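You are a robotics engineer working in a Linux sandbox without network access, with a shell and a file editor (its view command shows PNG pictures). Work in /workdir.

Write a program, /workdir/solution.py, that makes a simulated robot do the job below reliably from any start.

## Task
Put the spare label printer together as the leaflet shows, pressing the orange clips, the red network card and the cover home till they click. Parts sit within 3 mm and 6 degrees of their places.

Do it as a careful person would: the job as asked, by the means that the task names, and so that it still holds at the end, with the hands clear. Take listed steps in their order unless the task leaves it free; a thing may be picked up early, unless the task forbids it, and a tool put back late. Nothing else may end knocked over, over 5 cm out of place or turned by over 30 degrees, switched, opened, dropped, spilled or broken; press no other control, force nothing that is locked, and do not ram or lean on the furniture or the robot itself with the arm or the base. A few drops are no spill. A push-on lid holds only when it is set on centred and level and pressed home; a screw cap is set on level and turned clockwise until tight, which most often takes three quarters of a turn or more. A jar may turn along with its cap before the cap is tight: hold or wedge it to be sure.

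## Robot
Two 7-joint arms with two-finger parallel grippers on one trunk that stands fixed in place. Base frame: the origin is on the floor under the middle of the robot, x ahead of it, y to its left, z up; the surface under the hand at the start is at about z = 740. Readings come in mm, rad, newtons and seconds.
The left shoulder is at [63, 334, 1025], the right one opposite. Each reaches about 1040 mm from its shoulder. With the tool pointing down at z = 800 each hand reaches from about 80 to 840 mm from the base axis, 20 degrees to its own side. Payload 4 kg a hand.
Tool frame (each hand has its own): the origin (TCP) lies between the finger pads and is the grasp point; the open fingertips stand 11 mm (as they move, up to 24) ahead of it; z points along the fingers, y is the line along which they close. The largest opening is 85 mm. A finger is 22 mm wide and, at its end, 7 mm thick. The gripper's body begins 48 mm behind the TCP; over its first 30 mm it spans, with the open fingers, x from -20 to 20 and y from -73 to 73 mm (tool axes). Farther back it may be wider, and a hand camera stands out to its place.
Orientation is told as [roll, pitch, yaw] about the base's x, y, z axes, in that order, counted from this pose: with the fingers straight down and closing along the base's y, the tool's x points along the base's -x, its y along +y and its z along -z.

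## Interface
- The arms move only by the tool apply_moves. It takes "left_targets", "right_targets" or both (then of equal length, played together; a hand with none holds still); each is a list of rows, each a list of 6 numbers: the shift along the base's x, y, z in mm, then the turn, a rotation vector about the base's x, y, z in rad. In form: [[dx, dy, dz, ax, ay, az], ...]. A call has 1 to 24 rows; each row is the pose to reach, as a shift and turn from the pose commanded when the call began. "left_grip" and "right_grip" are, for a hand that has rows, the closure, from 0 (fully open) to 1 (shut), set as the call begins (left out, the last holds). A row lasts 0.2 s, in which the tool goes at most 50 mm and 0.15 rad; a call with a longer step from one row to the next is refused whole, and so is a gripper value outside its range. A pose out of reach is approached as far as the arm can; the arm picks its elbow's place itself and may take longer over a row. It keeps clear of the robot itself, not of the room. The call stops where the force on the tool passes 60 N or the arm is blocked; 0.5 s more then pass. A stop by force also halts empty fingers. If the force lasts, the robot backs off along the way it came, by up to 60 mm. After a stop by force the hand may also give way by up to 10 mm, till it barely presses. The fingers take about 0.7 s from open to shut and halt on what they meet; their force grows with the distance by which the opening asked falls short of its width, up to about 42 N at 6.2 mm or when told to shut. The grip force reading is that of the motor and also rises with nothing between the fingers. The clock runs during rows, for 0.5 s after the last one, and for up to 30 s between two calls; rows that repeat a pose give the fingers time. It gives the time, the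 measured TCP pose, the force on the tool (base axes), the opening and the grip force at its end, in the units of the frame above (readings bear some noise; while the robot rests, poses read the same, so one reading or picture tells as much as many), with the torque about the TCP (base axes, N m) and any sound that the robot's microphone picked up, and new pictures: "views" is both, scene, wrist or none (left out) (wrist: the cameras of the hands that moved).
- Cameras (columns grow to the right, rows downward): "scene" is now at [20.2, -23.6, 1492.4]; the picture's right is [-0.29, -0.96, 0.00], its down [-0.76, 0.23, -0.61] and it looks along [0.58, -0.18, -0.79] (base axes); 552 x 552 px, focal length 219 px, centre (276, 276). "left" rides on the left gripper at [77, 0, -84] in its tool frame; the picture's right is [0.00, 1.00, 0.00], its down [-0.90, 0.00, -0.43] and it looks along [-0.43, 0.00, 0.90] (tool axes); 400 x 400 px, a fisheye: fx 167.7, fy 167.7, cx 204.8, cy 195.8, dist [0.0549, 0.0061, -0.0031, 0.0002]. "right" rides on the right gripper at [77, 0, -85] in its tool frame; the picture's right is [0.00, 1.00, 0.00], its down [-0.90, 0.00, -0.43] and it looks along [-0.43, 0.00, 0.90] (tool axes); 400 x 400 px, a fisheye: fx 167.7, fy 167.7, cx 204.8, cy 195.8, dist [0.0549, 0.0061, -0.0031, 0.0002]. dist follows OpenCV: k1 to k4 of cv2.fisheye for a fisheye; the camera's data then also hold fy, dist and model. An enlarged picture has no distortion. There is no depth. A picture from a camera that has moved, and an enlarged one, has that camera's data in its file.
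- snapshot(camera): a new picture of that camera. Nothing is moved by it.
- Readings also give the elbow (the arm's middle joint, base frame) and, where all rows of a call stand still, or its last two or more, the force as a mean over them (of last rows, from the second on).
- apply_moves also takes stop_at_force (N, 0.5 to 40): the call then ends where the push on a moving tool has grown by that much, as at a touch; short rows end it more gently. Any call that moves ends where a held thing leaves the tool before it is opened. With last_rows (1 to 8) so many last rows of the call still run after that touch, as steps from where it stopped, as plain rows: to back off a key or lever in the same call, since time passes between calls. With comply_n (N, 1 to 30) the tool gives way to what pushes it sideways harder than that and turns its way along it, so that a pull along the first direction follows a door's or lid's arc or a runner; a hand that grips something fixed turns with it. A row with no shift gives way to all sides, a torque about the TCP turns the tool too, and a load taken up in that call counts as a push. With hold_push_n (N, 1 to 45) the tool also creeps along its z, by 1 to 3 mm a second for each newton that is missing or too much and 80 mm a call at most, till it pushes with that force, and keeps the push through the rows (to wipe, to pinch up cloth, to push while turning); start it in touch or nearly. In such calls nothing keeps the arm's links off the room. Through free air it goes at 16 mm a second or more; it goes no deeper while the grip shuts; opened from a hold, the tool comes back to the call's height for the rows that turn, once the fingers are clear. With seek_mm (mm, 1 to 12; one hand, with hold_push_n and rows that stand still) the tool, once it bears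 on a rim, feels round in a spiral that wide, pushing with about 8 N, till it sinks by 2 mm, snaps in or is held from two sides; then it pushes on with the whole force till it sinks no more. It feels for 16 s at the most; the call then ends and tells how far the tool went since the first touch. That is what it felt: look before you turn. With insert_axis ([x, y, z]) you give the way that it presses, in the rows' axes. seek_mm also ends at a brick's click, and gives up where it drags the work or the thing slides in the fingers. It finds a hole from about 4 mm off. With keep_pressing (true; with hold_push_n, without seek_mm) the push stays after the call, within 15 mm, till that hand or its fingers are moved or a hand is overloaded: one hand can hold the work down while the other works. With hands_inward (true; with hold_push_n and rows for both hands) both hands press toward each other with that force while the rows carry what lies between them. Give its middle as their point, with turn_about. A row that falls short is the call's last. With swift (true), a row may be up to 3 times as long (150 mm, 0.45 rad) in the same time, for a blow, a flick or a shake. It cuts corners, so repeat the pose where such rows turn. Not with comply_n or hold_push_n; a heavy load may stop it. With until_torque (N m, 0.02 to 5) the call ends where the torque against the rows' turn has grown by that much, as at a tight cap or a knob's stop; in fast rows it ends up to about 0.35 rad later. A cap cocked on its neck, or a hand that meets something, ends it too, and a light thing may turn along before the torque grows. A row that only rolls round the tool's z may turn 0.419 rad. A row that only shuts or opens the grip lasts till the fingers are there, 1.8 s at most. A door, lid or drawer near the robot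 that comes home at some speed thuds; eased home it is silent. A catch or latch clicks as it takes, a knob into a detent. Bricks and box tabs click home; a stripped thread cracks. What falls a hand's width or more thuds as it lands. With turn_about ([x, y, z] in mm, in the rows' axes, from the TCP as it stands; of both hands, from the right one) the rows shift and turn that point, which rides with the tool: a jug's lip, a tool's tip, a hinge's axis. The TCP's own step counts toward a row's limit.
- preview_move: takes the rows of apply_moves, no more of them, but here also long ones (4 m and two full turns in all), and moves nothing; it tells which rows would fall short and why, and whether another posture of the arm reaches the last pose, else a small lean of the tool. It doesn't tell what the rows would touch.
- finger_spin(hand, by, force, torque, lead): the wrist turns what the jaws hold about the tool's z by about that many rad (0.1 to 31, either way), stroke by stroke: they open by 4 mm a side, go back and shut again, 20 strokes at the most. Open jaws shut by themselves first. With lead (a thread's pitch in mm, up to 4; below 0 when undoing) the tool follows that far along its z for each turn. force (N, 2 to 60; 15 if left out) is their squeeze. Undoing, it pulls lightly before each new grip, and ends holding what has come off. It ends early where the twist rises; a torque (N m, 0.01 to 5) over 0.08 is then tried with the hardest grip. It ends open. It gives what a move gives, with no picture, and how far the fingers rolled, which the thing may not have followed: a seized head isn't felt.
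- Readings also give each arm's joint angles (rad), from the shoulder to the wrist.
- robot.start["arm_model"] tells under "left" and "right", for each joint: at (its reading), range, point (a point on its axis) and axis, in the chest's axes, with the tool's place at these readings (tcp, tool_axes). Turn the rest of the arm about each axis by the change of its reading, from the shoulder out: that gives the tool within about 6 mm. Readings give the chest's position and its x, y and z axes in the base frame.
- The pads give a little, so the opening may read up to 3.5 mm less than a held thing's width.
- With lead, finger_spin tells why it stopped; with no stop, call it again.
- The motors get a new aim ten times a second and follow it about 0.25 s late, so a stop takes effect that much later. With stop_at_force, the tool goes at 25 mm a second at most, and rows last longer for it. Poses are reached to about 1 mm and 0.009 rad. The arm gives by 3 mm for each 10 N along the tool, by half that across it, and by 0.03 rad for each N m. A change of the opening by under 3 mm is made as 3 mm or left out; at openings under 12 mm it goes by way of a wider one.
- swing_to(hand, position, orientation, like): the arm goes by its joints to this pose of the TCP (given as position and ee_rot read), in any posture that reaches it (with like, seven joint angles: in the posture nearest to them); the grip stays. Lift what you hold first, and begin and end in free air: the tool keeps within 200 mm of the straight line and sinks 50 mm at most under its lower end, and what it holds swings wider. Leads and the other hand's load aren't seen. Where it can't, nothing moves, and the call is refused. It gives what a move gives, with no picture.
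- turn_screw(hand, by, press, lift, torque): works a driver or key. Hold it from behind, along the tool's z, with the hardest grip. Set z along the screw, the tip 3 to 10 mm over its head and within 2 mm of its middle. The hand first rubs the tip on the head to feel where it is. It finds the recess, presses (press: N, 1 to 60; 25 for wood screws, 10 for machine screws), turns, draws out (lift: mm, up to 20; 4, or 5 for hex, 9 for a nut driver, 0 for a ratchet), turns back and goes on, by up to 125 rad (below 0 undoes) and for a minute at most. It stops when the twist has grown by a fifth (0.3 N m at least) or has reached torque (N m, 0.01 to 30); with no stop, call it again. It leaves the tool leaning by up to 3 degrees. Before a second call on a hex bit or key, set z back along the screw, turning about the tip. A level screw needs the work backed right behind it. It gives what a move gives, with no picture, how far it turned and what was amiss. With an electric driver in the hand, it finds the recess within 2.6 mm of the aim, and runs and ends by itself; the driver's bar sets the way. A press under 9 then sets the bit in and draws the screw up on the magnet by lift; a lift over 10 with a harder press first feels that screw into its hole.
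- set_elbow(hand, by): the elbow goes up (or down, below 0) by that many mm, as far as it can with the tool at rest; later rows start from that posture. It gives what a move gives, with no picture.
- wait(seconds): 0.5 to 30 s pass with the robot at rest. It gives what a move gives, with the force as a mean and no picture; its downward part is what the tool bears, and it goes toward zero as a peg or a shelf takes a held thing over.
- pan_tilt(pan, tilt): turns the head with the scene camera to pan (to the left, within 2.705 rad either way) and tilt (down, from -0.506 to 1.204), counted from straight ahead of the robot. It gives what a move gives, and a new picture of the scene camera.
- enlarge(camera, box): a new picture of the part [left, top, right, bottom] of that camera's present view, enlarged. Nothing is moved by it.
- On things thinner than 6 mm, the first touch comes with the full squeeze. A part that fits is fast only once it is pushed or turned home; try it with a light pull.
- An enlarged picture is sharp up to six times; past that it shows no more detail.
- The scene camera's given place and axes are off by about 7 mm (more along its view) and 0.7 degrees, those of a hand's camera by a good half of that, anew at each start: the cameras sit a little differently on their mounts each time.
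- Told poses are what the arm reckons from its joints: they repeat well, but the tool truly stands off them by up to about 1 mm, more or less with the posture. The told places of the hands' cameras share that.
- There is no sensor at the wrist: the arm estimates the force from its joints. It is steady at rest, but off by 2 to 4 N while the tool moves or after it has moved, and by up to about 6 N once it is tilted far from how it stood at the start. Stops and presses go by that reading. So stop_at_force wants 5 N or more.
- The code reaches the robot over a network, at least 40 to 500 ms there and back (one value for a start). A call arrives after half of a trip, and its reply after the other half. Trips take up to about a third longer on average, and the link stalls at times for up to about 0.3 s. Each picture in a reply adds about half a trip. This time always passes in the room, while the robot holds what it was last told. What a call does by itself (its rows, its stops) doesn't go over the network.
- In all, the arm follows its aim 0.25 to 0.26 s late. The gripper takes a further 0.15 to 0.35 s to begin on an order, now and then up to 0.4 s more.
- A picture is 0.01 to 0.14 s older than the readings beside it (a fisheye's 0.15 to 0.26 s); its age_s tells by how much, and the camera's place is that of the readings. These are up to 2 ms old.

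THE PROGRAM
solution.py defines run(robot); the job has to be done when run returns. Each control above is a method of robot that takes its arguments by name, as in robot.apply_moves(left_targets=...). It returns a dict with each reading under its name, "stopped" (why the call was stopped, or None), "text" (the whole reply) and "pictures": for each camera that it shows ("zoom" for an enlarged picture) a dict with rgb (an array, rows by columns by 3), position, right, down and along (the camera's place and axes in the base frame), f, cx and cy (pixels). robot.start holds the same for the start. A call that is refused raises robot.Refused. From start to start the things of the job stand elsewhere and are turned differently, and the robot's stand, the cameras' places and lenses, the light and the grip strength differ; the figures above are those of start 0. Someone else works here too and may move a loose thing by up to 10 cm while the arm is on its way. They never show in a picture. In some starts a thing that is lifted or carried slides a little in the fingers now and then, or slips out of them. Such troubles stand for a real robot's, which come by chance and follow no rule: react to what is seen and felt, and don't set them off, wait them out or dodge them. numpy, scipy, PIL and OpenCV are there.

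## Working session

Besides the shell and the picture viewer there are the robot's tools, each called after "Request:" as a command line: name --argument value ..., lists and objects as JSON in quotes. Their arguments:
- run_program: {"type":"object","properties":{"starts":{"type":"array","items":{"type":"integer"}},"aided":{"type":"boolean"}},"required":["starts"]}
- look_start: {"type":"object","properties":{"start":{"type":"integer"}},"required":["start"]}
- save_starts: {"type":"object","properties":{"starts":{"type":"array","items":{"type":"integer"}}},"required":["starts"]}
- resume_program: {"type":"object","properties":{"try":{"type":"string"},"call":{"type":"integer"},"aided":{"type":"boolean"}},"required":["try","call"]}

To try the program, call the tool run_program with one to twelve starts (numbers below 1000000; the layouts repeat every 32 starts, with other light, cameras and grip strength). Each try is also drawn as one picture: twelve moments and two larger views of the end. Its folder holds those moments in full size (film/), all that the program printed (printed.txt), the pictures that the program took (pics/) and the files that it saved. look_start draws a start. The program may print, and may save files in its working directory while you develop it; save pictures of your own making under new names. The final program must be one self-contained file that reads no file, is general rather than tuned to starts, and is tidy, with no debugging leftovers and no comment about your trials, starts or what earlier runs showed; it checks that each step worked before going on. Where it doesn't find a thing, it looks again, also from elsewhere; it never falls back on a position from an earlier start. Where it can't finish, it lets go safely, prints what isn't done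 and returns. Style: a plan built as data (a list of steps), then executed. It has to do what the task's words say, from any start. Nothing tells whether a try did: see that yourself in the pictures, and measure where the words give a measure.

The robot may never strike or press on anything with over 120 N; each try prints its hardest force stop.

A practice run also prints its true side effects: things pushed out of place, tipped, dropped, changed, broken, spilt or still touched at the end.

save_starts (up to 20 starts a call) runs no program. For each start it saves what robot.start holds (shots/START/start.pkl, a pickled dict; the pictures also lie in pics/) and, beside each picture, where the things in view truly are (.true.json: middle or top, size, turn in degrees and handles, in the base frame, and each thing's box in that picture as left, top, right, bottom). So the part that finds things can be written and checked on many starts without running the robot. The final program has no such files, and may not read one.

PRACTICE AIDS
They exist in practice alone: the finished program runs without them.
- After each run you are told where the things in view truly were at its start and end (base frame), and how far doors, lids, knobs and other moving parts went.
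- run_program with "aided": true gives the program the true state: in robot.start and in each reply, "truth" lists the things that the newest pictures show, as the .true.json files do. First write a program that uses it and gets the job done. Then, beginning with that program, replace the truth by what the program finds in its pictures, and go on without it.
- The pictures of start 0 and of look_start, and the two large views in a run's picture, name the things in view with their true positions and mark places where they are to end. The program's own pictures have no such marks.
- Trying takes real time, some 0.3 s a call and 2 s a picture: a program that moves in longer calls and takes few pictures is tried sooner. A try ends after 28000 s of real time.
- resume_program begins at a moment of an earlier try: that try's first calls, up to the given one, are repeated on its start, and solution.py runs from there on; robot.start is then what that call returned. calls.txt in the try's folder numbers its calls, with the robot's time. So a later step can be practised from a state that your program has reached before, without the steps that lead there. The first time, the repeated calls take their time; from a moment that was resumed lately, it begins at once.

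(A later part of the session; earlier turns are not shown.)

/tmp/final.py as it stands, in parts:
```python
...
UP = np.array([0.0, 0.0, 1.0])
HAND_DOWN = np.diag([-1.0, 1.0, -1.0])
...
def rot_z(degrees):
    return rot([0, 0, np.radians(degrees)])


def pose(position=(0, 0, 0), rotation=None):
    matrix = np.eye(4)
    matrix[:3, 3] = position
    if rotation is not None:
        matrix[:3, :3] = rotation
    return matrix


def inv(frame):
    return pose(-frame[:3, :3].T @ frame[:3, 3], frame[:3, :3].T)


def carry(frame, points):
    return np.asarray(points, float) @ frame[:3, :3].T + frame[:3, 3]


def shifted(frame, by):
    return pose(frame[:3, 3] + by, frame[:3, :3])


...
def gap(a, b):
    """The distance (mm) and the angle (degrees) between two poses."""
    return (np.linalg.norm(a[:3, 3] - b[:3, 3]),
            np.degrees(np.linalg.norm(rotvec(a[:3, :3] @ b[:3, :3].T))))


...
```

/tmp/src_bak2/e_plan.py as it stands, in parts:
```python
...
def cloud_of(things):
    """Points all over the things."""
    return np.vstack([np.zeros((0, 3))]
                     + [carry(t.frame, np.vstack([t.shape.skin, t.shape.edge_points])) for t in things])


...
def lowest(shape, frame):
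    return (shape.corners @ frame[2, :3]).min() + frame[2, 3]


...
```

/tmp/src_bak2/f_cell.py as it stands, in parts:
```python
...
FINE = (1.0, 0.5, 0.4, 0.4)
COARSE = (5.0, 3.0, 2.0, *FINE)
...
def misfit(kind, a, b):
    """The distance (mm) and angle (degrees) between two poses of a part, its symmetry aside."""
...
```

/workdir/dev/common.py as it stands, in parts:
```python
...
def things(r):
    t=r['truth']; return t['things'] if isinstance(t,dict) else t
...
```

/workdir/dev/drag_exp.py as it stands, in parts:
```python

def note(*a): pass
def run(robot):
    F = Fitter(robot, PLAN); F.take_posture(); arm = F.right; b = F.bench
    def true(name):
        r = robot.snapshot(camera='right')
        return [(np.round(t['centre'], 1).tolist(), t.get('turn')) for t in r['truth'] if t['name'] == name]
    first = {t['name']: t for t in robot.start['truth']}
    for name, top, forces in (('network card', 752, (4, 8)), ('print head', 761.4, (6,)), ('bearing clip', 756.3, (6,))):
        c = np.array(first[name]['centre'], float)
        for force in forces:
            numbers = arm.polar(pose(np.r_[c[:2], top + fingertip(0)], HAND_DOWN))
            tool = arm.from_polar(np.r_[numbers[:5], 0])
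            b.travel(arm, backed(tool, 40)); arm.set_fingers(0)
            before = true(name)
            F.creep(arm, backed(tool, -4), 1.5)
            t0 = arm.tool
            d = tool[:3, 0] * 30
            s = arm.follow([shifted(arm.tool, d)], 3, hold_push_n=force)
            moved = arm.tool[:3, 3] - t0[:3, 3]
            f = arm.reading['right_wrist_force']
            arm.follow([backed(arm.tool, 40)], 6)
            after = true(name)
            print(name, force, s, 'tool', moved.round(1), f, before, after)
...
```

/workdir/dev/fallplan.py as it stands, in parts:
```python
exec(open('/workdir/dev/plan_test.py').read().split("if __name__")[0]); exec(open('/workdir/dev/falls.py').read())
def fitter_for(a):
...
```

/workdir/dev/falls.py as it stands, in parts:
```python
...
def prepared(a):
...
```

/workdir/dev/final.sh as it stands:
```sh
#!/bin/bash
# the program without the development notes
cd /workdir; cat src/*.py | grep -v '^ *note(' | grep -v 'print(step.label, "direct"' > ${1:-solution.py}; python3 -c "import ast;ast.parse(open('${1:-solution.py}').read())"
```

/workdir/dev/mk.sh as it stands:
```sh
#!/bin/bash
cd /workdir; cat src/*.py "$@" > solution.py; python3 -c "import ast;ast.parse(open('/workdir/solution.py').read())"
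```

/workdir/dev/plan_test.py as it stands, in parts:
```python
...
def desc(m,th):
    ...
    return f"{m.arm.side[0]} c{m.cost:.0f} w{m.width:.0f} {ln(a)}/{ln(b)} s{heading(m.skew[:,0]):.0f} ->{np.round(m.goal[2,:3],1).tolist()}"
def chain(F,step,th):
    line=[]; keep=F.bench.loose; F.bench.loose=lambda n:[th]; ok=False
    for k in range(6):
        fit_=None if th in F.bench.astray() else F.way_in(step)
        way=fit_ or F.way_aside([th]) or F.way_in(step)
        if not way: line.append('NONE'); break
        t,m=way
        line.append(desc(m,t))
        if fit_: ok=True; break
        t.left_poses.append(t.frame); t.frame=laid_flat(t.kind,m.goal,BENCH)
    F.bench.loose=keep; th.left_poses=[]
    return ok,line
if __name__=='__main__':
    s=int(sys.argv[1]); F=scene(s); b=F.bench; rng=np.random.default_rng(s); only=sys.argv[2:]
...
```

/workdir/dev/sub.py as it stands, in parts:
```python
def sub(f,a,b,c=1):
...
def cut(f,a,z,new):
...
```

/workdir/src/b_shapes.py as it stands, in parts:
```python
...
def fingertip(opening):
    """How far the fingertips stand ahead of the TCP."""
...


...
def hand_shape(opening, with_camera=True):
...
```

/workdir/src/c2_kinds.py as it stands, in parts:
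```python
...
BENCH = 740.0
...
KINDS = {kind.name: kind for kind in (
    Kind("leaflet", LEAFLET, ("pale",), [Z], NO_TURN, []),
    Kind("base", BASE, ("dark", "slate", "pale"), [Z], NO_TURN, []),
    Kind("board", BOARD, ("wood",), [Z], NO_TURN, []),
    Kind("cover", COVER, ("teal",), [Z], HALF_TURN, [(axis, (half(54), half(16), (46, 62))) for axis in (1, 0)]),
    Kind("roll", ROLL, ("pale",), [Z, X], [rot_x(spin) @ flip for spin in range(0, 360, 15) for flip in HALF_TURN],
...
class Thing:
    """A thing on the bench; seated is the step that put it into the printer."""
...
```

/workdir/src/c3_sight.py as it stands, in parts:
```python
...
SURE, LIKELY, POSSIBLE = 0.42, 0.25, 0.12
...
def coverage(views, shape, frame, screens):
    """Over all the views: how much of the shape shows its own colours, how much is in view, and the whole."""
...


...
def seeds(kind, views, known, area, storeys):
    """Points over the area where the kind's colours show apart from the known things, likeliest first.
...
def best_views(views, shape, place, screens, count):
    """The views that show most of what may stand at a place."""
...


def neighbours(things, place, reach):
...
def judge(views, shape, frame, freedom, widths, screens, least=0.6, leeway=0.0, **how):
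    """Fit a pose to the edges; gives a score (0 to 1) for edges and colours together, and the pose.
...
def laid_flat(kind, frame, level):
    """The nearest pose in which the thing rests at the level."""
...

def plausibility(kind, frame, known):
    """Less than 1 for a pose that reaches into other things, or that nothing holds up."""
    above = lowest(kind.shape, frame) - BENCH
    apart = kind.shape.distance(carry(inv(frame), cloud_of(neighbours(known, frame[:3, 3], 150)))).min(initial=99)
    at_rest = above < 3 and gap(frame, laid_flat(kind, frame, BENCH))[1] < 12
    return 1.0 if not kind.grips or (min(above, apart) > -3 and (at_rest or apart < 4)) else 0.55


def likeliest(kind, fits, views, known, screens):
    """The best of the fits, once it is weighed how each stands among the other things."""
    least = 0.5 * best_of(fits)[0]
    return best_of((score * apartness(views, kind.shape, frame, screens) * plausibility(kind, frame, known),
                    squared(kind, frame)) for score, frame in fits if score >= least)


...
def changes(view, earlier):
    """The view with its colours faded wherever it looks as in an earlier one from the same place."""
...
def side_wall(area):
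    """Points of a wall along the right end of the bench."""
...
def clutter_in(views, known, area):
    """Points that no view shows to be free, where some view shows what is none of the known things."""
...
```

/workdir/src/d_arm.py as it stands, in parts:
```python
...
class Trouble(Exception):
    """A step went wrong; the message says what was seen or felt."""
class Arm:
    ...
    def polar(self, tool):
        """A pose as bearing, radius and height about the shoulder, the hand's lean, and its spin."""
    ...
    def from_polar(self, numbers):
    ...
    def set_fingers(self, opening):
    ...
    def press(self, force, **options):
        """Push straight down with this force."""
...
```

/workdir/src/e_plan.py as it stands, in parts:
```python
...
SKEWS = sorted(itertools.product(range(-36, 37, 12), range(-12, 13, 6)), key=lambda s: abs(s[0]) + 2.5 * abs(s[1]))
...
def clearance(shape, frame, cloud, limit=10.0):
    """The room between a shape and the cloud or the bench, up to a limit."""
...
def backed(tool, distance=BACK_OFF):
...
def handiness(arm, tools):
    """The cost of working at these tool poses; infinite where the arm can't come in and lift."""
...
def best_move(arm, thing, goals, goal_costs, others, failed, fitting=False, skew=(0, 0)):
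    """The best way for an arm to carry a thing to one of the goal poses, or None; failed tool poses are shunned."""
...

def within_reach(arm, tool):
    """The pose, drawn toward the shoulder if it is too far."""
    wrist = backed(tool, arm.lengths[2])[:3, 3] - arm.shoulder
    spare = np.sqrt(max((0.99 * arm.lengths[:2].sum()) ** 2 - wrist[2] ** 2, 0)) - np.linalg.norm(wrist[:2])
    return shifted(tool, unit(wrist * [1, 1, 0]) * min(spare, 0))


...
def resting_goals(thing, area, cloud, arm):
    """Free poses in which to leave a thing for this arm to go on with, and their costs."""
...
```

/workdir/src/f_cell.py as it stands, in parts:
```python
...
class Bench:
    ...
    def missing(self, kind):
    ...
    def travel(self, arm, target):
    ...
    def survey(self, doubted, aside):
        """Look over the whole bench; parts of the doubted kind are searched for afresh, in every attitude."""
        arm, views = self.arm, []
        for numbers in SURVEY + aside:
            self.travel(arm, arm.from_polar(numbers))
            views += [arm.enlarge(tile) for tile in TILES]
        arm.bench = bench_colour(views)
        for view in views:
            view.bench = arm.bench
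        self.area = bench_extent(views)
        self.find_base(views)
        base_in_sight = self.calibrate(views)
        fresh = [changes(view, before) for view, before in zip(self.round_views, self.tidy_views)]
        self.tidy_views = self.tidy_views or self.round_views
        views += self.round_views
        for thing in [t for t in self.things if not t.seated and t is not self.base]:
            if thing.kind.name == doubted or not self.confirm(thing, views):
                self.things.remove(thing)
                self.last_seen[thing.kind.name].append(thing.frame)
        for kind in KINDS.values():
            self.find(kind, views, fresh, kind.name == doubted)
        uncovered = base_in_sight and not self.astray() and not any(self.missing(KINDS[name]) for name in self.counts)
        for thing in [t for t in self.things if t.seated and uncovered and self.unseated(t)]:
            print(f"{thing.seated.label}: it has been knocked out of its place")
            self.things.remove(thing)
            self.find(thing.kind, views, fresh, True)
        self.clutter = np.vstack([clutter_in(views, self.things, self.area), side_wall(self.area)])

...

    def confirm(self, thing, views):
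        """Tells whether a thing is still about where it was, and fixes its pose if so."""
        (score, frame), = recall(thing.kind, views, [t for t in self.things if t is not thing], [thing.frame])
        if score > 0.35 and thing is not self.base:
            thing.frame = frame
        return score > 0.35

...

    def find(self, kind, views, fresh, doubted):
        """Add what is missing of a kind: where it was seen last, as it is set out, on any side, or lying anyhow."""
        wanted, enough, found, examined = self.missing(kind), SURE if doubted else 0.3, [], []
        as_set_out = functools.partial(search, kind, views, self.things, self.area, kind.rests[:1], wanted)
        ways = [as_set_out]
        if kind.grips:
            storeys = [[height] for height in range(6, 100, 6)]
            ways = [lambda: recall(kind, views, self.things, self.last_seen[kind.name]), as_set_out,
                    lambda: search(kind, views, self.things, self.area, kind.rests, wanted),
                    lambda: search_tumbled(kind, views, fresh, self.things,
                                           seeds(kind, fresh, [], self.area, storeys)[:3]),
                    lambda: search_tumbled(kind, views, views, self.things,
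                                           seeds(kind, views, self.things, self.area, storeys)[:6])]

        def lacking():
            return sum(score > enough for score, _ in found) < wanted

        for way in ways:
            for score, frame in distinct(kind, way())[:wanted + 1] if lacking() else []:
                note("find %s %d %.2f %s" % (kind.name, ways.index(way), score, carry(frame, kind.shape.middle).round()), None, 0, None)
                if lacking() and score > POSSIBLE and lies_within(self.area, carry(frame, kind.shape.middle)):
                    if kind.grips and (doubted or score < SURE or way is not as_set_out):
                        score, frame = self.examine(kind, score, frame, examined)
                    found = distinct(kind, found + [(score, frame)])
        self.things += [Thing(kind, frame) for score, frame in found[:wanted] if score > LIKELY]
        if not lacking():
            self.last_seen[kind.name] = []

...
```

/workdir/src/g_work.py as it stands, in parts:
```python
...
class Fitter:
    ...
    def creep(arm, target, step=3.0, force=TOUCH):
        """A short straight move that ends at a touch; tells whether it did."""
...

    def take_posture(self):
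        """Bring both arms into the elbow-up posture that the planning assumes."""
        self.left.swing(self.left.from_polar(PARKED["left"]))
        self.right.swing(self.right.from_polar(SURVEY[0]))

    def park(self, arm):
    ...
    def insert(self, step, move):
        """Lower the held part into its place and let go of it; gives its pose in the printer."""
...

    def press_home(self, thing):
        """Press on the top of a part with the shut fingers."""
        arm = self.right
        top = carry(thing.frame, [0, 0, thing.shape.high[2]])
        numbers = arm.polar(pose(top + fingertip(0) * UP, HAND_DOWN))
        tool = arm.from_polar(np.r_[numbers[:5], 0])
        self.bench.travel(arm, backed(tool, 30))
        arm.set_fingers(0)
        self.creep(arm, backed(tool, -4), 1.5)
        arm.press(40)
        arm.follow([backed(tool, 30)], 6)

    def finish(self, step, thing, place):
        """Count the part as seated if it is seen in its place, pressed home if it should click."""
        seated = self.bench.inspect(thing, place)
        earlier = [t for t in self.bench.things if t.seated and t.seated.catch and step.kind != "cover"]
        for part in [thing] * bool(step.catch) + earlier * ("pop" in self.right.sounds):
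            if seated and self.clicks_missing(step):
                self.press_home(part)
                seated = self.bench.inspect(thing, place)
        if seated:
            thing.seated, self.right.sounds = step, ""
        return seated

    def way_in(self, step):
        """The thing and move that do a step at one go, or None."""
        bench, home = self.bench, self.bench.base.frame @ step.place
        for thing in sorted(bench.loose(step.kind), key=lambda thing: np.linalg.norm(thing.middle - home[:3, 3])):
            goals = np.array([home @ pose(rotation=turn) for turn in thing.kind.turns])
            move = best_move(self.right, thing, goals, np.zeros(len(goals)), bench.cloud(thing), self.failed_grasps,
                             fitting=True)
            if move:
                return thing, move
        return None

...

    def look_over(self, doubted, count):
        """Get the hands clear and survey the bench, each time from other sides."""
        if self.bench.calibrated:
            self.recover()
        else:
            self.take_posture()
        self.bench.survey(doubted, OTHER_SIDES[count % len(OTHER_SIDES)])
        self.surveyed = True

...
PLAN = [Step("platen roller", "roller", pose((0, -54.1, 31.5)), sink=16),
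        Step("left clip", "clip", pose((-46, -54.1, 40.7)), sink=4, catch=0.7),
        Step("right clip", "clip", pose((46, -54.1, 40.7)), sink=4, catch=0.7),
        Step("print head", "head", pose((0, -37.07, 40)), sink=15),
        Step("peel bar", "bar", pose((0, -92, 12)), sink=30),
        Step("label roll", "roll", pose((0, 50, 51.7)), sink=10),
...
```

```bash
cd /workdir && python3 - <<'E'
exec(open('dev/sub.py').read())
cut('c3_sight.py','def plausibility(','def likeliest(','''def plausibility(kind, frame, known):
    """Less than 1 for a part's pose that lies in or reaches into other things, or that nothing holds up."""
    if not kind.grips:
        return 1.0
    near, middle = neighbours(known, frame[:3, 3], 150), carry(frame, kind.shape.middle[None])
    if any(t.shape.distance(carry(inv(t.frame), middle))[0] < -4 for t in near):
        return 0.2
    above = lowest(kind.shape, frame) - BENCH
    apart = kind.shape.distance(carry(inv(frame), cloud_of(near))).min(initial=99)
    at_rest = above < 3 and gap(frame, laid_flat(kind, frame, BENCH))[1] < 12
    return 1.0 if min(above, apart) > -3 and (at_rest or apart < 4) else 0.55


''')
cut('f_cell.py','''        uncovered = base_in_sight''','''    def confirm(''','''        if base_in_sight and not self.astray() and not any(self.missing(KINDS[name]) for name in self.counts):
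            for thing in [t for t in self.things if t.seated and not t.seated.catch]:
                self.audit(thing, views, fresh)
        self.clutter = np.vstack([clutter_in(views, self.things, self.area), side_wall(self.area)])

    def audit(self, thing, views, fresh):
        """Count a part that lay loose in the printer as seated no longer, if it is seen somewhere else."""
        close, screens = self.round_views, self.screens(thing)
        _, seen, whole = coverage(close, thing.shape, thing.frame, screens)
        if seen < 0.4 * whole:
            return
        score, _ = judge(close, thing.shape, thing.frame, (0.5,) * 6, FINE, screens, 0.2, 0.4)
        other, frame = judge(close, thing.shape, thing.frame, (3, 3, 5, 5, 5, 3), COARSE, screens, 0.2, 0.4)
        note("audit %.2f" % other, thing, score, frame)
        distance, angle = misfit(thing.kind, frame, thing.frame)
        if other > max(1.25 * score, 0.33) and (distance > 2.5 or angle > 5):
            thing.frame, thing.seated = frame, None
        elif score < 0.33:
            self.things.remove(thing)
            self.find(thing.kind, views, fresh, True, least=0.35)
            self.things += [thing] * self.missing(thing.kind)

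''')
sub('f_cell.py','def find(self, kind, views, fresh, doubted):','def find(self, kind, views, fresh, doubted, least=LIKELY):')
sub('f_cell.py','in found[:wanted] if score > LIKELY]','in found[:wanted] if score > least]')
sub('e_plan.py','''def within_reach(arm, tool):''','''def best_drag(arm, thing, others, failed):
    """How the shut fingers can draw a hemmed-in thing into the open, as (tool pose on its top, shift), or None."""
    points = cloud_of([thing])
    top = points[points[:, 2] > points[:, 2].max() - 1].mean(0) + fingertip(0) * UP
    others = others[np.linalg.norm(others - thing.middle, axis=1) < thing.shape.radius + 180]
    walls = others[others[:, 2] > points[:, 2].min() + 2]
    if not len(walls) or any(np.linalg.norm(tool[:3, 3] - top) < 5 for tool in failed):
        return None
    tree, start = cKDTree(walls), carry(inv(thing.frame), walls)

    def freedom(shift):
        return np.minimum(tree.query(points[::5] + shift)[0], 25).mean()

    def room(shift):
        return thing.shape.distance(start - shift @ thing.frame[:3, :3]).min()

    def in_reach(tool, shift):
        return all(np.isfinite(handiness(arm, shifted(tool, share * shift)[None])[0])
                   and clearance(hand_shape(0), shifted(tool, share * shift), others) > 1.5 for share in (0, 0.5, 1))

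    shifts = [length * rot_z(bearing) @ X for length in (10, 20, 35) for bearing in range(0, 360, 20)]
    needed = min(room(0 * X), 3) - 0.7
    for shift in sorted(shifts, key=lambda shift: 0.02 * np.linalg.norm(shift) - freedom(shift)):
        if freedom(shift) > freedom(0 * X) + 1 and all(room(share * shift) > needed for share in np.arange(1, 9) / 8):
            for yaw in range(0, 360, 30):
                tool = pose(top, rot_z(yaw) @ HAND_DOWN)
                if in_reach(tool, shift):
                    return tool, shift
    return None


def within_reach(arm, tool):''')
cut('g_work.py','''    def way_in(self, step):''','''    def look_over(''','''    # -- the moves that a step is made of; each tells whether it found a way ---------
    def fit(self, step, thing):
        """Take a part straight to its place."""
        goals = np.array([self.bench.base.frame @ step.place @ pose(rotation=turn) for turn in thing.kind.turns])
        move = best_move(self.right, thing, goals, np.zeros(len(goals)), self.bench.cloud(thing), self.failed_grasps,
                         fitting=True)
        if move: print(step.label, "direct", move.arm.side, round(move.cost, 1), move.width, move.openings)
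        if move and self.pick(thing, move):
            self.finish(step, thing, self.insert(step, move))
        return bool(move)

    def carry_aside(self, thing, arms, skews):
        """Bring a part to a free and handier place on the bench."""
        cloud, lay = self.bench.cloud(thing), thing.frame
        places = resting_goals(thing, self.bench.area, cloud, self.right)
        moves = (best_move(arm, thing, *places, cloud, self.failed_grasps, skew=skew) for arm in arms for skew in skews)
        move = next(filter(None, moves), None)
        if move: print(thing.kind.name, "via", move.arm.side, round(move.cost, 1), move.width, move.openings, move.skew[:2, 1].round(2), move.skew[1, 3])
        if move and move.arm is self.left:
            self.park(self.right)
        if move and self.pick(thing, move):
            thing.left_poses.append(lay)
            self.set_down(move.arm, move.goal, move.openings[1])
        self.park(self.left)
        return bool(move)

    def drag(self, thing):
        """Draw a part with the fingertips to where there is room to take it."""
        arm, way = self.right, best_drag(self.right, thing, self.bench.cloud(thing), self.failed_grasps)
        if way: print(thing.kind.name, "via drag", way[1].round())
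        if way:
            tool, shift = way
            self.failed_grasps.append(tool)
            self.touch(tool)
            arm.follow([shifted(arm.tool, shift)], 3, hold_push_n=6)
            thing.frame = shifted(thing.frame, (arm.tool - tool)[:3, 3] * [1, 1, 0])
            arm.follow([backed(arm.tool, 40)], 6)
        return bool(way)

    def relay(self, things):
        """Move one of the parts to a better place, by the plainest means that will do."""
        return (any(self.carry_aside(thing, (self.right, self.left), SKEWS[:1]) for thing in things)
                or any(self.drag(thing) for thing in things)
                or any(self.carry_aside(thing, (self.right,), SKEWS[1:]) for thing in things))

    def advance(self, step):
        """One move toward the end of a step; whatever lies astray in the printer comes out first."""
        bench, home = self.bench, self.bench.base.frame @ step.place
        loose = sorted(bench.loose(step.kind), key=lambda thing: misfit(thing.kind, thing.frame, home)[0])
        at_home = [thing for thing in loose if max(misfit(thing.kind, thing.frame, home)) < 2]
        astray = [thing for thing in bench.astray() if thing not in at_home]
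        if self.relay(astray):
            self.surveyed = False
        elif at_home:
            self.finish(step, at_home[0], step.place)
        elif not loose:
            raise Trouble(f"no {step.kind} is in view")
        elif not (any(self.fit(step, thing) for thing in loose) or self.relay([t for t in loose if t not in astray])):
            raise Trouble(f"the {step.kind} can't be taken where it lies")

''')
cut('g_work.py','''    def press_home(''','''    def finish(''','''    def press_home(self, thing):
        """Press on the top of a part with the shut fingers."""
        arm = self.right
        top = carry(thing.frame, [0, 0, thing.shape.high[2]])
        numbers = arm.polar(pose(top + fingertip(0) * UP, HAND_DOWN))
        tool = arm.from_polar(np.r_[numbers[:5], 0])
        self.touch(tool)
        arm.press(40)
        arm.follow([backed(tool, 30)], 6)

''')
sub('g_work.py','''    def take_posture(self):''','''    def touch(self, tool):
        """Come down with the right hand's shut fingers on what they should meet at this pose."""
        arm = self.right
        arm.set_fingers(0)
        self.bench.travel(arm, backed(tool, 30))
        self.creep(arm, backed(tool, -4), 1.5)

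    def take_posture(self):''')
E
sed -i "s/grep -v 'print(step.label, \"direct\"'/grep -v '^ *if [a-z]*: print('/" dev/final.sh; cat dev/final.sh
python3 - <<'E'
s=open('/workdir/dev/plan_test.py').read()
i=s.index('def chain('); j=s.index("if __name__")
s=s[:i]+'''def note(*a): pass
def chain(F,step,th):
    global print
    import builtins
    line=[]; keep=F.bench.loose; F.bench.loose=lambda n:[th]; done=[]
    def pick(t,m): line.append(desc(m,t)); return True
    def set_down(arm,goal,op): th.frame=laid_flat(th.kind,goal,BENCH)
    class A:
        def __getattr__(s,k): return getattr(real,k)
    def touch(tool): F.right.reading=dict(F.right.reading,right_position=tool[:3,3],right_ee_rot=Rotation.from_matrix(tool[:3,:3]@HAND_DOWN).as_euler('xyz'))
    def follow(path,*a,**k):
        if 'hold_push_n' in k: line.append('drag %s'%(path[0]-F.right.tool)[:2,3].round()); touch(path[0])
    F.pick,F.set_down,F.touch,F.right.follow,F.park=pick,set_down,touch,follow,lambda a:None
    F.insert=lambda *a:None; F.finish=lambda *a:done.append(1); print=lambda *a,**k:None
    for k in range(8):
        try: F.advance(step)
        except Trouble as e: line.append('NONE'); break
        if done: break
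    print=builtins.print
    F.bench.loose=keep; th.left_poses=[]; F.failed_grasps=[]
    return bool(done),line
'''+s[j:]
open('/workdir/dev/plan_test.py','w').write(s)
E
export OMP_NUM_THREADS=1 OPENBLAS_NUM_THREADS=1; (python3 dev/fallplan.py 032_start67.41.bar 032_start67.44.bar 028_start37.26.clip 021_start9.17.clip > /tmp/a.txt 2>&1 &) ; python3 dev/fallplan.py 032_start66.29.head 021_start8.5.roller 021_start8.68.bar 021_start9.5.roller 021_start9.51.bar 021_start9.64.roll; sleep 20; cat /tmp/a.txt
```

```text
#!/bin/bash
# the program without the development notes
cd /workdir; cat src/*.py | grep -v '^ *note(' | grep -v '^ *if [a-z]*: print(' > ${1:-solution.py}; python3 -c "import ast;ast.parse(open('${1:-solution.py}').read())"
032_start66.29.head 161s 10 MISS [552, -291, 794] e 120.1 tilt 20/173
032_start66.29.head  6s r c18 w60 7/52 s0 ->[0.0, -0.8, -0.6] | r c7 w60 23/45 s0 ->[0.0, -0.9, 0.5] | r c3 w16 0/0 s0 ->[-0.0, -0.0, 1.0]
021_start8.5.roller  0s r c8 w16 15/15 s0 ->[0.0, 0.0, 1.0] | r c3 w16 0/0 s0 ->[0.0, 0.0, 1.0]
021_start8.68.bar  6s r c21 w28 32/30 s0 ->[1.0, 0.0, 0.0] | r c6 w10 60/30 s0 ->[0.0, 0.0, 1.0] | r c2 w10 0/0 s0 ->[0.0, 0.0, 1.0]
021_start9.5.roller  0s r c3 w16 17/0 s0 ->[0.0, -0.0, 1.0]
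021_start9.51.bar  2s r c24 w28 30/60 s0 ->[-1.0, 0.0, 0.0] | r c7 w10 30/60 s0 ->[0.0, 0.0, 1.0] | r c2 w10 0/0 s0 ->[0.0, -0.0, 1.0]
021_start9.64.roll  12s r c7 w58 8/45 s0 ->[0.0, 0.0, 1.0] | r c2 w52 0/0 s0 ->[-0.0, 0.0, 1.0]
032_start67.41.bar 14s 4 ok [505, -345, 745] e 0.8 tilt 90/95
032_start67.41.bar  6s drag [-9.  3.] | r c26 w28 30/60 s0 ->[-1.0, 0.0, 0.0] | r c7 w10 30/60 s0 ->[0.0, 0.0, 1.0] | r c2 w10 0/0 s0 ->[-0.0, -0.0, 1.0]
032_start67.44.bar 23s 5 ok [510, -344, 745] e 0.5 tilt 90/90
032_start67.44.bar  3s drag [-19.   7.] | r c23 w28 30/60 s0 ->[-1.0, 0.0, 0.0] | r c7 w10 30/60 s0 ->[0.0, 0.0, 1.0] | r c2 w10 0/0 s0 ->[-0.0, -0.0, 1.0]
028_start37.26.clip  57s r c36 w20 15/15 s12 ->[0.0, 0.0, -1.0] | r c21 w20 45/45 s0 ->[0.0, 1.0, 0.0] | r c8 w20 45/45 s0 ->[0.0, 0.0, 1.0] | r c2 w20 0/0 s0 ->[0.0, 0.0, 1.0]
021_start9.17.clip  34s drag [ -2. -10.] | r c13 w29 30/30 s-24 ->[0.0, 0.0, 1.0] | r c2 w20 0/0 s0 ->[0.0, -0.0, 1.0]
```

```bash
cd /workdir && export OMP_NUM_THREADS=1 OPENBLAS_NUM_THREADS=1 && rm /tmp/fall_032_start66* && cat > /tmp/t.py <<'E'
exec(open('/workdir/dev/falls.py').read())
a='032_start66.29.head'
b,V,ref,real,k=prepared(a)
t=Thing(KINDS['roller'],b.base.frame@PLAN[0].place); t.seated=PLAN[0]; b.things.append(t)
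note=lambda w,*x:print(w,x[1] and round(x[1],2), x[2] is not None and carry(x[2],k.shape.middle).round())
fresh=[changes(v,e) for v,e in zip(b.round_views,ref)]
r=Run('032_start66'); c=r.cases[29]; b.round_views=V[28:32]
fresh=[changes(v,e) for v,e in zip(b.round_views,ref)]
b.look_round=lambda t:best_views(V,t.shape,t.middle,b.screens(t),4)
print([np.round(s) for s in seeds(k,fresh,[],b.area,[[h] for h in range(6,100,6)])[:4]], real)
b.find(k,V[:32],fresh,True)
print([(t.middle.round(),t.frame[2,:3].round(2)) for t in b.loose('head')])
E
time python3 /tmp/t.py
```

```text
[array([ 557., -289.,  788.]), array([ 848., -235.,  764.]), array([680., -52., 746.]), array([ 848., -334.,  746.])] [{'name': 'print head', 'centre': [552.0, -291.0, 794.0], 'size': [82.0, 50.0, 22.0], 'yaw': -91.0, 'tilt': 20, 'foot_top_z': [775.0, 813.0]}]
find head 1 0.07 [ 176. -519.  751.] 0 False
find head 1 0.06 [ 167. -227.  751.] 0 False
find head 2 0.24 [ 178. -484.  757.] 0 False
find head 2 0.15 [ 176. -203.  757.] 0 False
find head 3 0.40 [ 552. -290.  793.] 0 False
examine 0.4 [ 552. -290.  793.]
find head 4 0.15 [ 189. -486.  782.] 0 False
find head 4 0.05 [569. 207. 731.] 0 False
[(array([ 552., -290.,  793.]), array([-0.  ,  0.34,  0.94]))]
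real	2m1.996s
user	2m0.233s
sys	0m0.567s
```

```bash
cd /workdir && dev/mk.sh dev/note.py dev/drop.py
```

```text
(no output)
```

Request:
run_program --starts '[66,67,68,73,74,75]' --aided true

```text
start 66: the program ran to its end; ended at 2307 s after 1092 calls; force stops 0; side effects: none; picture: runs/035_start66/film.png
truly, at the start (base frame, mm): spare printer base middle [602.0, -287.0, 767.0], turned -91.0 degrees; platen roller middle [516.0, -99.0, 757.0], turned 1.0 degrees; print head middle [414.0, -326.0, 751.0], turned 7.0 degrees; peel bar middle [430.0, -48.0, 754.0], turned 29.0 degrees; narrow label roll middle [691.0, -99.0, 777.0], turned 1.0 degrees; roll guide middle [376.0, 52.0, 767.0], turned -48.0 degrees; roll guide middle [819.0, -12.0, 767.0], turned -174.0 degrees; battery pack middle [756.0, -446.0, 768.0], turned 106.0 degrees; bearing clip middle [749.0, -286.0, 748.0], turned 157.0 degrees; bearing clip middle [576.0, -412.0, 748.0], turned 72.0 degrees; network card middle [726.0, 59.0, 746.0], turned 106.0 degrees; spare printer cover middle [612.0, -648.0, 771.0], turned -146.0 degrees; thumb nut middle [515.0, 178.0, 748.0], turned 90.0 degrees; thumb nut middle [573.0, 178.0, 748.0], turned 90.0 degrees; thumb nut middle [515.0, 238.0, 748.0], turned 90.0 degrees; thumb nut middle [573.0, 238.0, 748.0], turned 90.0 degrees
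truly, at the end (base frame, mm): spare printer base middle [602.0, -287.0, 767.0], turned -91.0 degrees; platen roller middle [548.0, -283.0, 772.0], turned -1.0 degrees; print head middle [414.0, -326.0, 751.0], turned 7.0 degrees; peel bar middle [430.0, -48.0, 754.0], turned 29.0 degrees; narrow label roll middle [691.0, -99.0, 777.0], turned 1.0 degrees; roll guide middle [376.0, 52.0, 767.0], turned -48.0 degrees; roll guide middle [819.0, -12.0, 767.0], turned -174.0 degrees; battery pack middle [756.0, -446.0, 768.0], turned 106.0 degrees; bearing clip middle [572.0, -341.0, 762.0], turned -11.0 degrees; bearing clip middle [549.0, -240.0, 789.0], turned -91.0 degrees; network card middle [726.0, 59.0, 746.0], turned 106.0 degrees; spare printer cover middle [612.0, -648.0, 771.0], turned -146.0 degrees; thumb nut middle [515.0, 238.0, 748.0], turned 90.0 degrees; guide rail middle [640.0, 355.0, 756.0], turned 0.0 degrees; thumb nut middle [573.0, 238.0, 748.0], turned 90.0 degrees; guide rail middle [640.0, 303.0, 756.0], turned 0.0 degrees
right clip: the clip can't be taken where it lies
right clip: the clip can't be taken where it lies
right clip: the clip can't be taken where it lies
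right clip: the clip can't be taken where it lies
right clip: the clip can't be taken where it lies
right clip: the clip can't be taken where it lies
right clip: the clip can't be taken where it lies
Not done: right clip, print head, peel bar, label roll, left guide, right guide, network card, battery, cover [3182 s real, 781 in calls]

start 67: the program ran to its end; ended at 3332 s after 1918 calls; force stops 0; side effects: none; picture: runs/035_start67/film.png
truly, at the start (base frame, mm): spare printer base middle [639.0, -377.0, 767.0], turned -92.0 degrees; platen roller middle [561.0, -84.0, 757.0], turned -22.0 degrees; print head middle [713.0, -42.0, 757.0], turned -115.0 degrees; peel bar middle [466.0, -338.0, 754.0], turned -27.0 degrees; narrow label roll middle [723.0, -152.0, 777.0], turned -22.0 degrees; roll guide middle [662.0, 111.0, 767.0], turned -111.0 degrees; roll guide middle [414.0, 11.0, 767.0], turned 12.0 degrees; battery pack middle [599.0, -701.0, 768.0], turned -166.0 degrees; bearing clip middle [530.0, -679.0, 748.0], turned 47.0 degrees; bearing clip middle [535.0, -531.0, 748.0], turned -108.0 degrees; network card middle [547.0, 66.0, 746.0], turned 118.0 degrees; spare printer cover middle [692.0, -565.0, 771.0], turned -91.0 degrees; thumb nut middle [515.0, 128.0, 748.0], turned 90.0 degrees; parts board middle [653.0, -124.0, 746.0], turned -112.0 degrees; thumb nut middle [573.0, 128.0, 748.0], turned 90.0 degrees; thumb nut middle [515.0, 188.0, 748.0], turned 90.0 degrees
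truly, at the end (base frame, mm): spare printer base middle [639.0, -377.0, 767.0], turned -92.0 degrees; platen roller middle [586.0, -372.0, 772.0], turned -2.0 degrees; print head middle [602.0, -375.0, 791.0], turned -92.0 degrees; peel bar middle [547.0, -374.0, 766.0], turned 88.0 degrees; narrow label roll middle [689.0, -378.0, 792.0], turned -2.0 degrees; roll guide middle [690.0, -342.0, 779.0], turned 88.0 degrees; roll guide middle [689.0, -415.0, 779.0], turned -91.0 degrees; battery pack middle [688.0, -441.0, 780.0], turned -92.0 degrees; bearing clip middle [584.0, -421.0, 789.0], turned 88.0 degrees; bearing clip middle [586.0, -329.0, 789.0], turned -92.0 degrees; network card middle [691.0, -316.0, 778.0], turned -92.0 degrees; spare printer cover middle [652.0, -377.0, 816.0], turned 88.0 degrees; guide rail middle [640.0, 305.0, 756.0], turned 0.0 degrees; thumb nut middle [515.0, 188.0, 748.0], turned 90.0 degrees; guide rail middle [640.0, 253.0, 756.0], turned 0.0 degrees; thumb nut middle [573.0, 188.0, 748.0], turned 90.0 degrees
print head: the right hand did not get there (None)
print head: the right hand did not get there (None)
The printer is put together. [1701 s real, 1138 in calls]

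start 68: the program ran to its end; ended at 2899 s after 1413 calls; force stops 0; side effects: none; picture: runs/035_start68/film.png
truly, at the start (base frame, mm): spare printer base middle [691.0, -316.0, 767.0], turned -83.0 degrees; platen roller middle [609.0, -116.0, 757.0], turned 7.0 degrees; print head middle [665.0, -38.0, 759.0], turned -174.0 degrees; peel bar middle [603.0, 87.0, 754.0], turned 97.0 degrees; narrow label roll middle [784.0, -97.0, 777.0], turned 7.0 degrees; roll guide middle [390.0, 0.0, 767.0], turned 142.0 degrees; roll guide middle [705.0, 78.0, 767.0], turned -60.0 degrees; battery pack middle [410.0, -630.0, 768.0], turned -163.0 degrees; bearing clip middle [477.0, -162.0, 748.0], turned -124.0 degrees; bearing clip middle [624.0, -473.0, 748.0], turned 77.0 degrees; network card middle [453.0, -74.0, 746.0], turned 159.0 degrees; spare printer cover middle [675.0, -625.0, 771.0], turned -71.0 degrees; thumb nut middle [565.0, 178.0, 748.0], turned 90.0 degrees; thumb nut middle [565.0, 238.0, 748.0], turned 90.0 degrees; thumb nut middle [623.0, 178.0, 748.0], turned 90.0 degrees; thumb nut middle [623.0, 238.0, 748.0], turned 90.0 degrees
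truly, at the end (base frame, mm): spare printer base middle [692.0, -317.0, 767.0], turned -83.0 degrees; platen roller middle [638.0, -322.0, 772.0], turned 7.0 degrees; print head middle [695.0, -333.0, 770.0], turned 139.0 degrees; peel bar middle [603.0, 87.0, 754.0], turned 97.0 degrees; narrow label roll middle [784.0, -97.0, 777.0], turned 7.0 degrees; roll guide middle [390.0, 0.0, 767.0], turned 142.0 degrees; roll guide middle [705.0, 78.0, 767.0], turned -60.0 degrees; battery pack middle [410.0, -630.0, 768.0], turned -163.0 degrees; bearing clip middle [644.0, -370.0, 789.0], turned 97.0 degrees; bearing clip middle [632.0, -278.0, 789.0], turned 97.0 degrees; network card middle [453.0, -74.0, 746.0], turned 159.0 degrees; spare printer cover middle [675.0, -625.0, 771.0], turned -71.0 degrees; thumb nut middle [565.0, 238.0, 748.0], turned 90.0 degrees; thumb nut middle [623.0, 238.0, 748.0], turned 90.0 degrees; thumb nut middle [565.0, 178.0, 748.0], turned 90.0 degrees; guide rail middle [690.0, 355.0, 756.0], turned 0.0 degrees
truly, parts that move: glue remover spray trigger turns from 0 (shut) to 20 (open) degrees: -0 at the start, -0 to -0 on the way, -0 at the end
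print head: no head is in view
print head: no head is in view
print head: no head is in view
print head: no head is in view
print head: the head can't be taken where it lies
print head: the head can't be taken where it lies
print head: the head can't be taken where it lies
Not done: print head, peel bar, label roll, left guide, right guide, network card, battery, cover [2436 s real, 913 in calls]

start 73: the program ran to its end; ended at 3440 s after 1642 calls; force stops 0; side effects: none; picture: runs/035_start73/film.png
truly, at the start (base frame, mm): spare printer base middle [579.0, -298.0, 767.0], turned -91.0 degrees; platen roller middle [559.0, -100.0, 757.0], turned 6.0 degrees; print head middle [447.0, -94.0, 751.0], turned 174.0 degrees; peel bar middle [471.0, -14.0, 754.0], turned -34.0 degrees; narrow label roll middle [734.0, -84.0, 777.0], turned 6.0 degrees; roll guide middle [377.0, 115.0, 767.0], turned 72.0 degrees; roll guide middle [889.0, -24.0, 767.0], turned 15.0 degrees; battery pack middle [330.0, -396.0, 768.0], turned 153.0 degrees; bearing clip middle [462.0, -574.0, 748.0], turned -132.0 degrees; bearing clip middle [402.0, -361.0, 748.0], turned 113.0 degrees; network card middle [773.0, 123.0, 746.0], turned -55.0 degrees; spare printer cover middle [619.0, -586.0, 771.0], turned -127.0 degrees; thumb nut middle [515.0, 178.0, 748.0], turned 90.0 degrees; thumb nut middle [573.0, 178.0, 748.0], turned 90.0 degrees; thumb nut middle [515.0, 238.0, 748.0], turned 90.0 degrees; thumb nut middle [573.0, 238.0, 748.0], turned 90.0 degrees
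truly, at the end (base frame, mm): spare printer base middle [579.0, -298.0, 767.0], turned -91.0 degrees; platen roller middle [525.0, -294.0, 772.0], turned 179.0 degrees; print head middle [543.0, -297.0, 791.0], turned -91.0 degrees; peel bar middle [487.0, -296.0, 766.0], turned 89.0 degrees; narrow label roll middle [629.0, -298.0, 792.0], turned 179.0 degrees; roll guide middle [630.0, -262.0, 779.0], turned 89.0 degrees; roll guide middle [629.0, -335.0, 779.0], turned -91.0 degrees; battery pack middle [628.0, -361.0, 780.0], turned 89.0 degrees; bearing clip middle [526.0, -251.0, 789.0], turned -91.0 degrees; bearing clip middle [525.0, -343.0, 789.0], turned 89.0 degrees; network card middle [631.0, -237.0, 778.0], turned 89.0 degrees; spare printer cover middle [592.0, -298.0, 816.0], turned -91.0 degrees; thumb nut middle [515.0, 238.0, 748.0], turned 90.0 degrees; guide rail middle [640.0, 355.0, 756.0], turned 0.0 degrees; thumb nut middle [573.0, 238.0, 748.0], turned 90.0 degrees; guide rail middle [640.0, 303.0, 756.0], turned 0.0 degrees
The printer is put together. [1655 s real, 1099 in calls]

start 74: the program ran to its end; ended at 2624 s after 1485 calls; force stops 0; side effects: none; picture: runs/035_start74/film.png
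truly, at the start (base frame, mm): spare printer base middle [583.0, -340.0, 767.0], turned -93.0 degrees; platen roller middle [557.0, -140.0, 757.0], turned 20.0 degrees; print head middle [437.0, -139.0, 751.0], turned -51.0 degrees; peel bar middle [427.0, 153.0, 754.0], turned 84.0 degrees; narrow label roll middle [723.0, -83.0, 777.0], turned 20.0 degrees; roll guide middle [625.0, 75.0, 767.0], turned 7.0 degrees; roll guide middle [550.0, 96.0, 767.0], turned 132.0 degrees; battery pack middle [762.0, -327.0, 768.0], turned 179.0 degrees; bearing clip middle [412.0, -414.0, 748.0], turned 86.0 degrees; bearing clip middle [399.0, -272.0, 748.0], turned 121.0 degrees; network card middle [417.0, 62.0, 746.0], turned -29.0 degrees; spare printer cover middle [621.0, -718.0, 771.0], turned -51.0 degrees; thumb nut middle [515.0, 178.0, 748.0], turned 90.0 degrees; thumb nut middle [573.0, 178.0, 748.0], turned 90.0 degrees; thumb nut middle [515.0, 238.0, 748.0], turned 90.0 degrees; thumb nut middle [573.0, 238.0, 748.0], turned 90.0 degrees
truly, at the end (base frame, mm): spare printer base middle [583.0, -340.0, 767.0], turned -93.0 degrees; platen roller middle [529.0, -334.0, 772.0], turned -3.0 degrees; print head middle [546.0, -339.0, 791.0], turned -93.0 degrees; peel bar middle [491.0, -335.0, 766.0], turned 87.0 degrees; narrow label roll middle [633.0, -343.0, 792.0], turned -3.0 degrees; roll guide middle [636.0, -307.0, 779.0], turned 86.0 degrees; roll guide middle [632.0, -379.0, 779.0], turned -93.0 degrees; battery pack middle [630.0, -405.0, 780.0], turned 87.0 degrees; bearing clip middle [532.0, -291.0, 789.0], turned 87.0 degrees; bearing clip middle [527.0, -383.0, 789.0], turned -93.0 degrees; network card middle [637.0, -281.0, 778.0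], turned -94.0 degrees; spare printer cover middle [596.0, -341.0, 816.0], turned 87.0 degrees; thumb nut middle [515.0, 238.0, 748.0], turned 90.0 degrees; guide rail middle [640.0, 355.0, 756.0], turned 0.0 degrees; thumb nut middle [573.0, 238.0, 748.0], turned 90.0 degrees; guide rail middle [640.0, 303.0, 756.0], turned 0.0 degrees
The printer is put together. [1477 s real, 873 in calls]

start 75: the program ran to its end; ended at 3549 s after 2037 calls; force stops 0; side effects: none; picture: runs/035_start75/film.png
truly, at the start (base frame, mm): spare printer base middle [601.0, -320.0, 767.0], turned -90.0 degrees; platen roller middle [529.0, -103.0, 757.0], turned 0.0 degrees; print head middle [683.0, -186.0, 759.0], turned 18.0 degrees; peel bar middle [440.0, 70.0, 754.0], turned -99.0 degrees; narrow label roll middle [705.0, -105.0, 777.0], turned 0.0 degrees; roll guide middle [629.0, 46.0, 767.0], turned -108.0 degrees; roll guide middle [770.0, 61.0, 767.0], turned -10.0 degrees; battery pack middle [495.0, -481.0, 768.0], turned -19.0 degrees; bearing clip middle [558.0, -446.0, 748.0], turned -42.0 degrees; bearing clip middle [409.0, -306.0, 748.0], turned -143.0 degrees; network card middle [504.0, 51.0, 746.0], turned 77.0 degrees; spare printer cover middle [652.0, -586.0, 771.0], turned 174.0 degrees; thumb nut middle [515.0, 178.0, 748.0], turned 90.0 degrees; thumb nut middle [573.0, 178.0, 748.0], turned 90.0 degrees; parts board middle [630.0, -105.0, 746.0], turned -90.0 degrees; thumb nut middle [515.0, 238.0, 748.0], turned 90.0 degrees
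truly, at the end (base frame, mm): spare printer base middle [601.0, -320.0, 767.0], turned -90.0 degrees; platen roller middle [547.0, -317.0, 772.0], turned 0.0 degrees; print head middle [564.0, -320.0, 791.0], turned -90.0 degrees; peel bar middle [509.0, -320.0, 766.0], turned 90.0 degrees; narrow label roll middle [651.0, -319.0, 792.0], turned 0.0 degrees; roll guide middle [652.0, -283.0, 779.0], turned 90.0 degrees; roll guide middle [651.0, -357.0, 779.0], turned -90.0 degrees; battery pack middle [652.0, -382.0, 780.0], turned -90.0 degrees; bearing clip middle [547.0, -366.0, 789.0], turned -90.0 degrees; bearing clip middle [547.0, -274.0, 789.0], turned -89.0 degrees; network card middle [651.0, -258.0, 778.0], turned 90.0 degrees; spare printer cover middle [614.0, -320.0, 816.0], turned -90.0 degrees; thumb nut middle [515.0, 238.0, 748.0], turned 90.0 degrees; guide rail middle [640.0, 355.0, 756.0], turned 0.0 degrees; thumb nut middle [573.0, 238.0, 748.0], turned 90.0 degrees; guide rail middle [640.0, 303.0, 756.0], turned 0.0 degrees
peel bar: the bar slipped out of the fingers
right guide: the guide slipped out of the fingers
battery: the battery slipped out of the fingers
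battery: the battery slipped out of the fingers
The printer is put together. [1956 s real, 1264 in calls]
```

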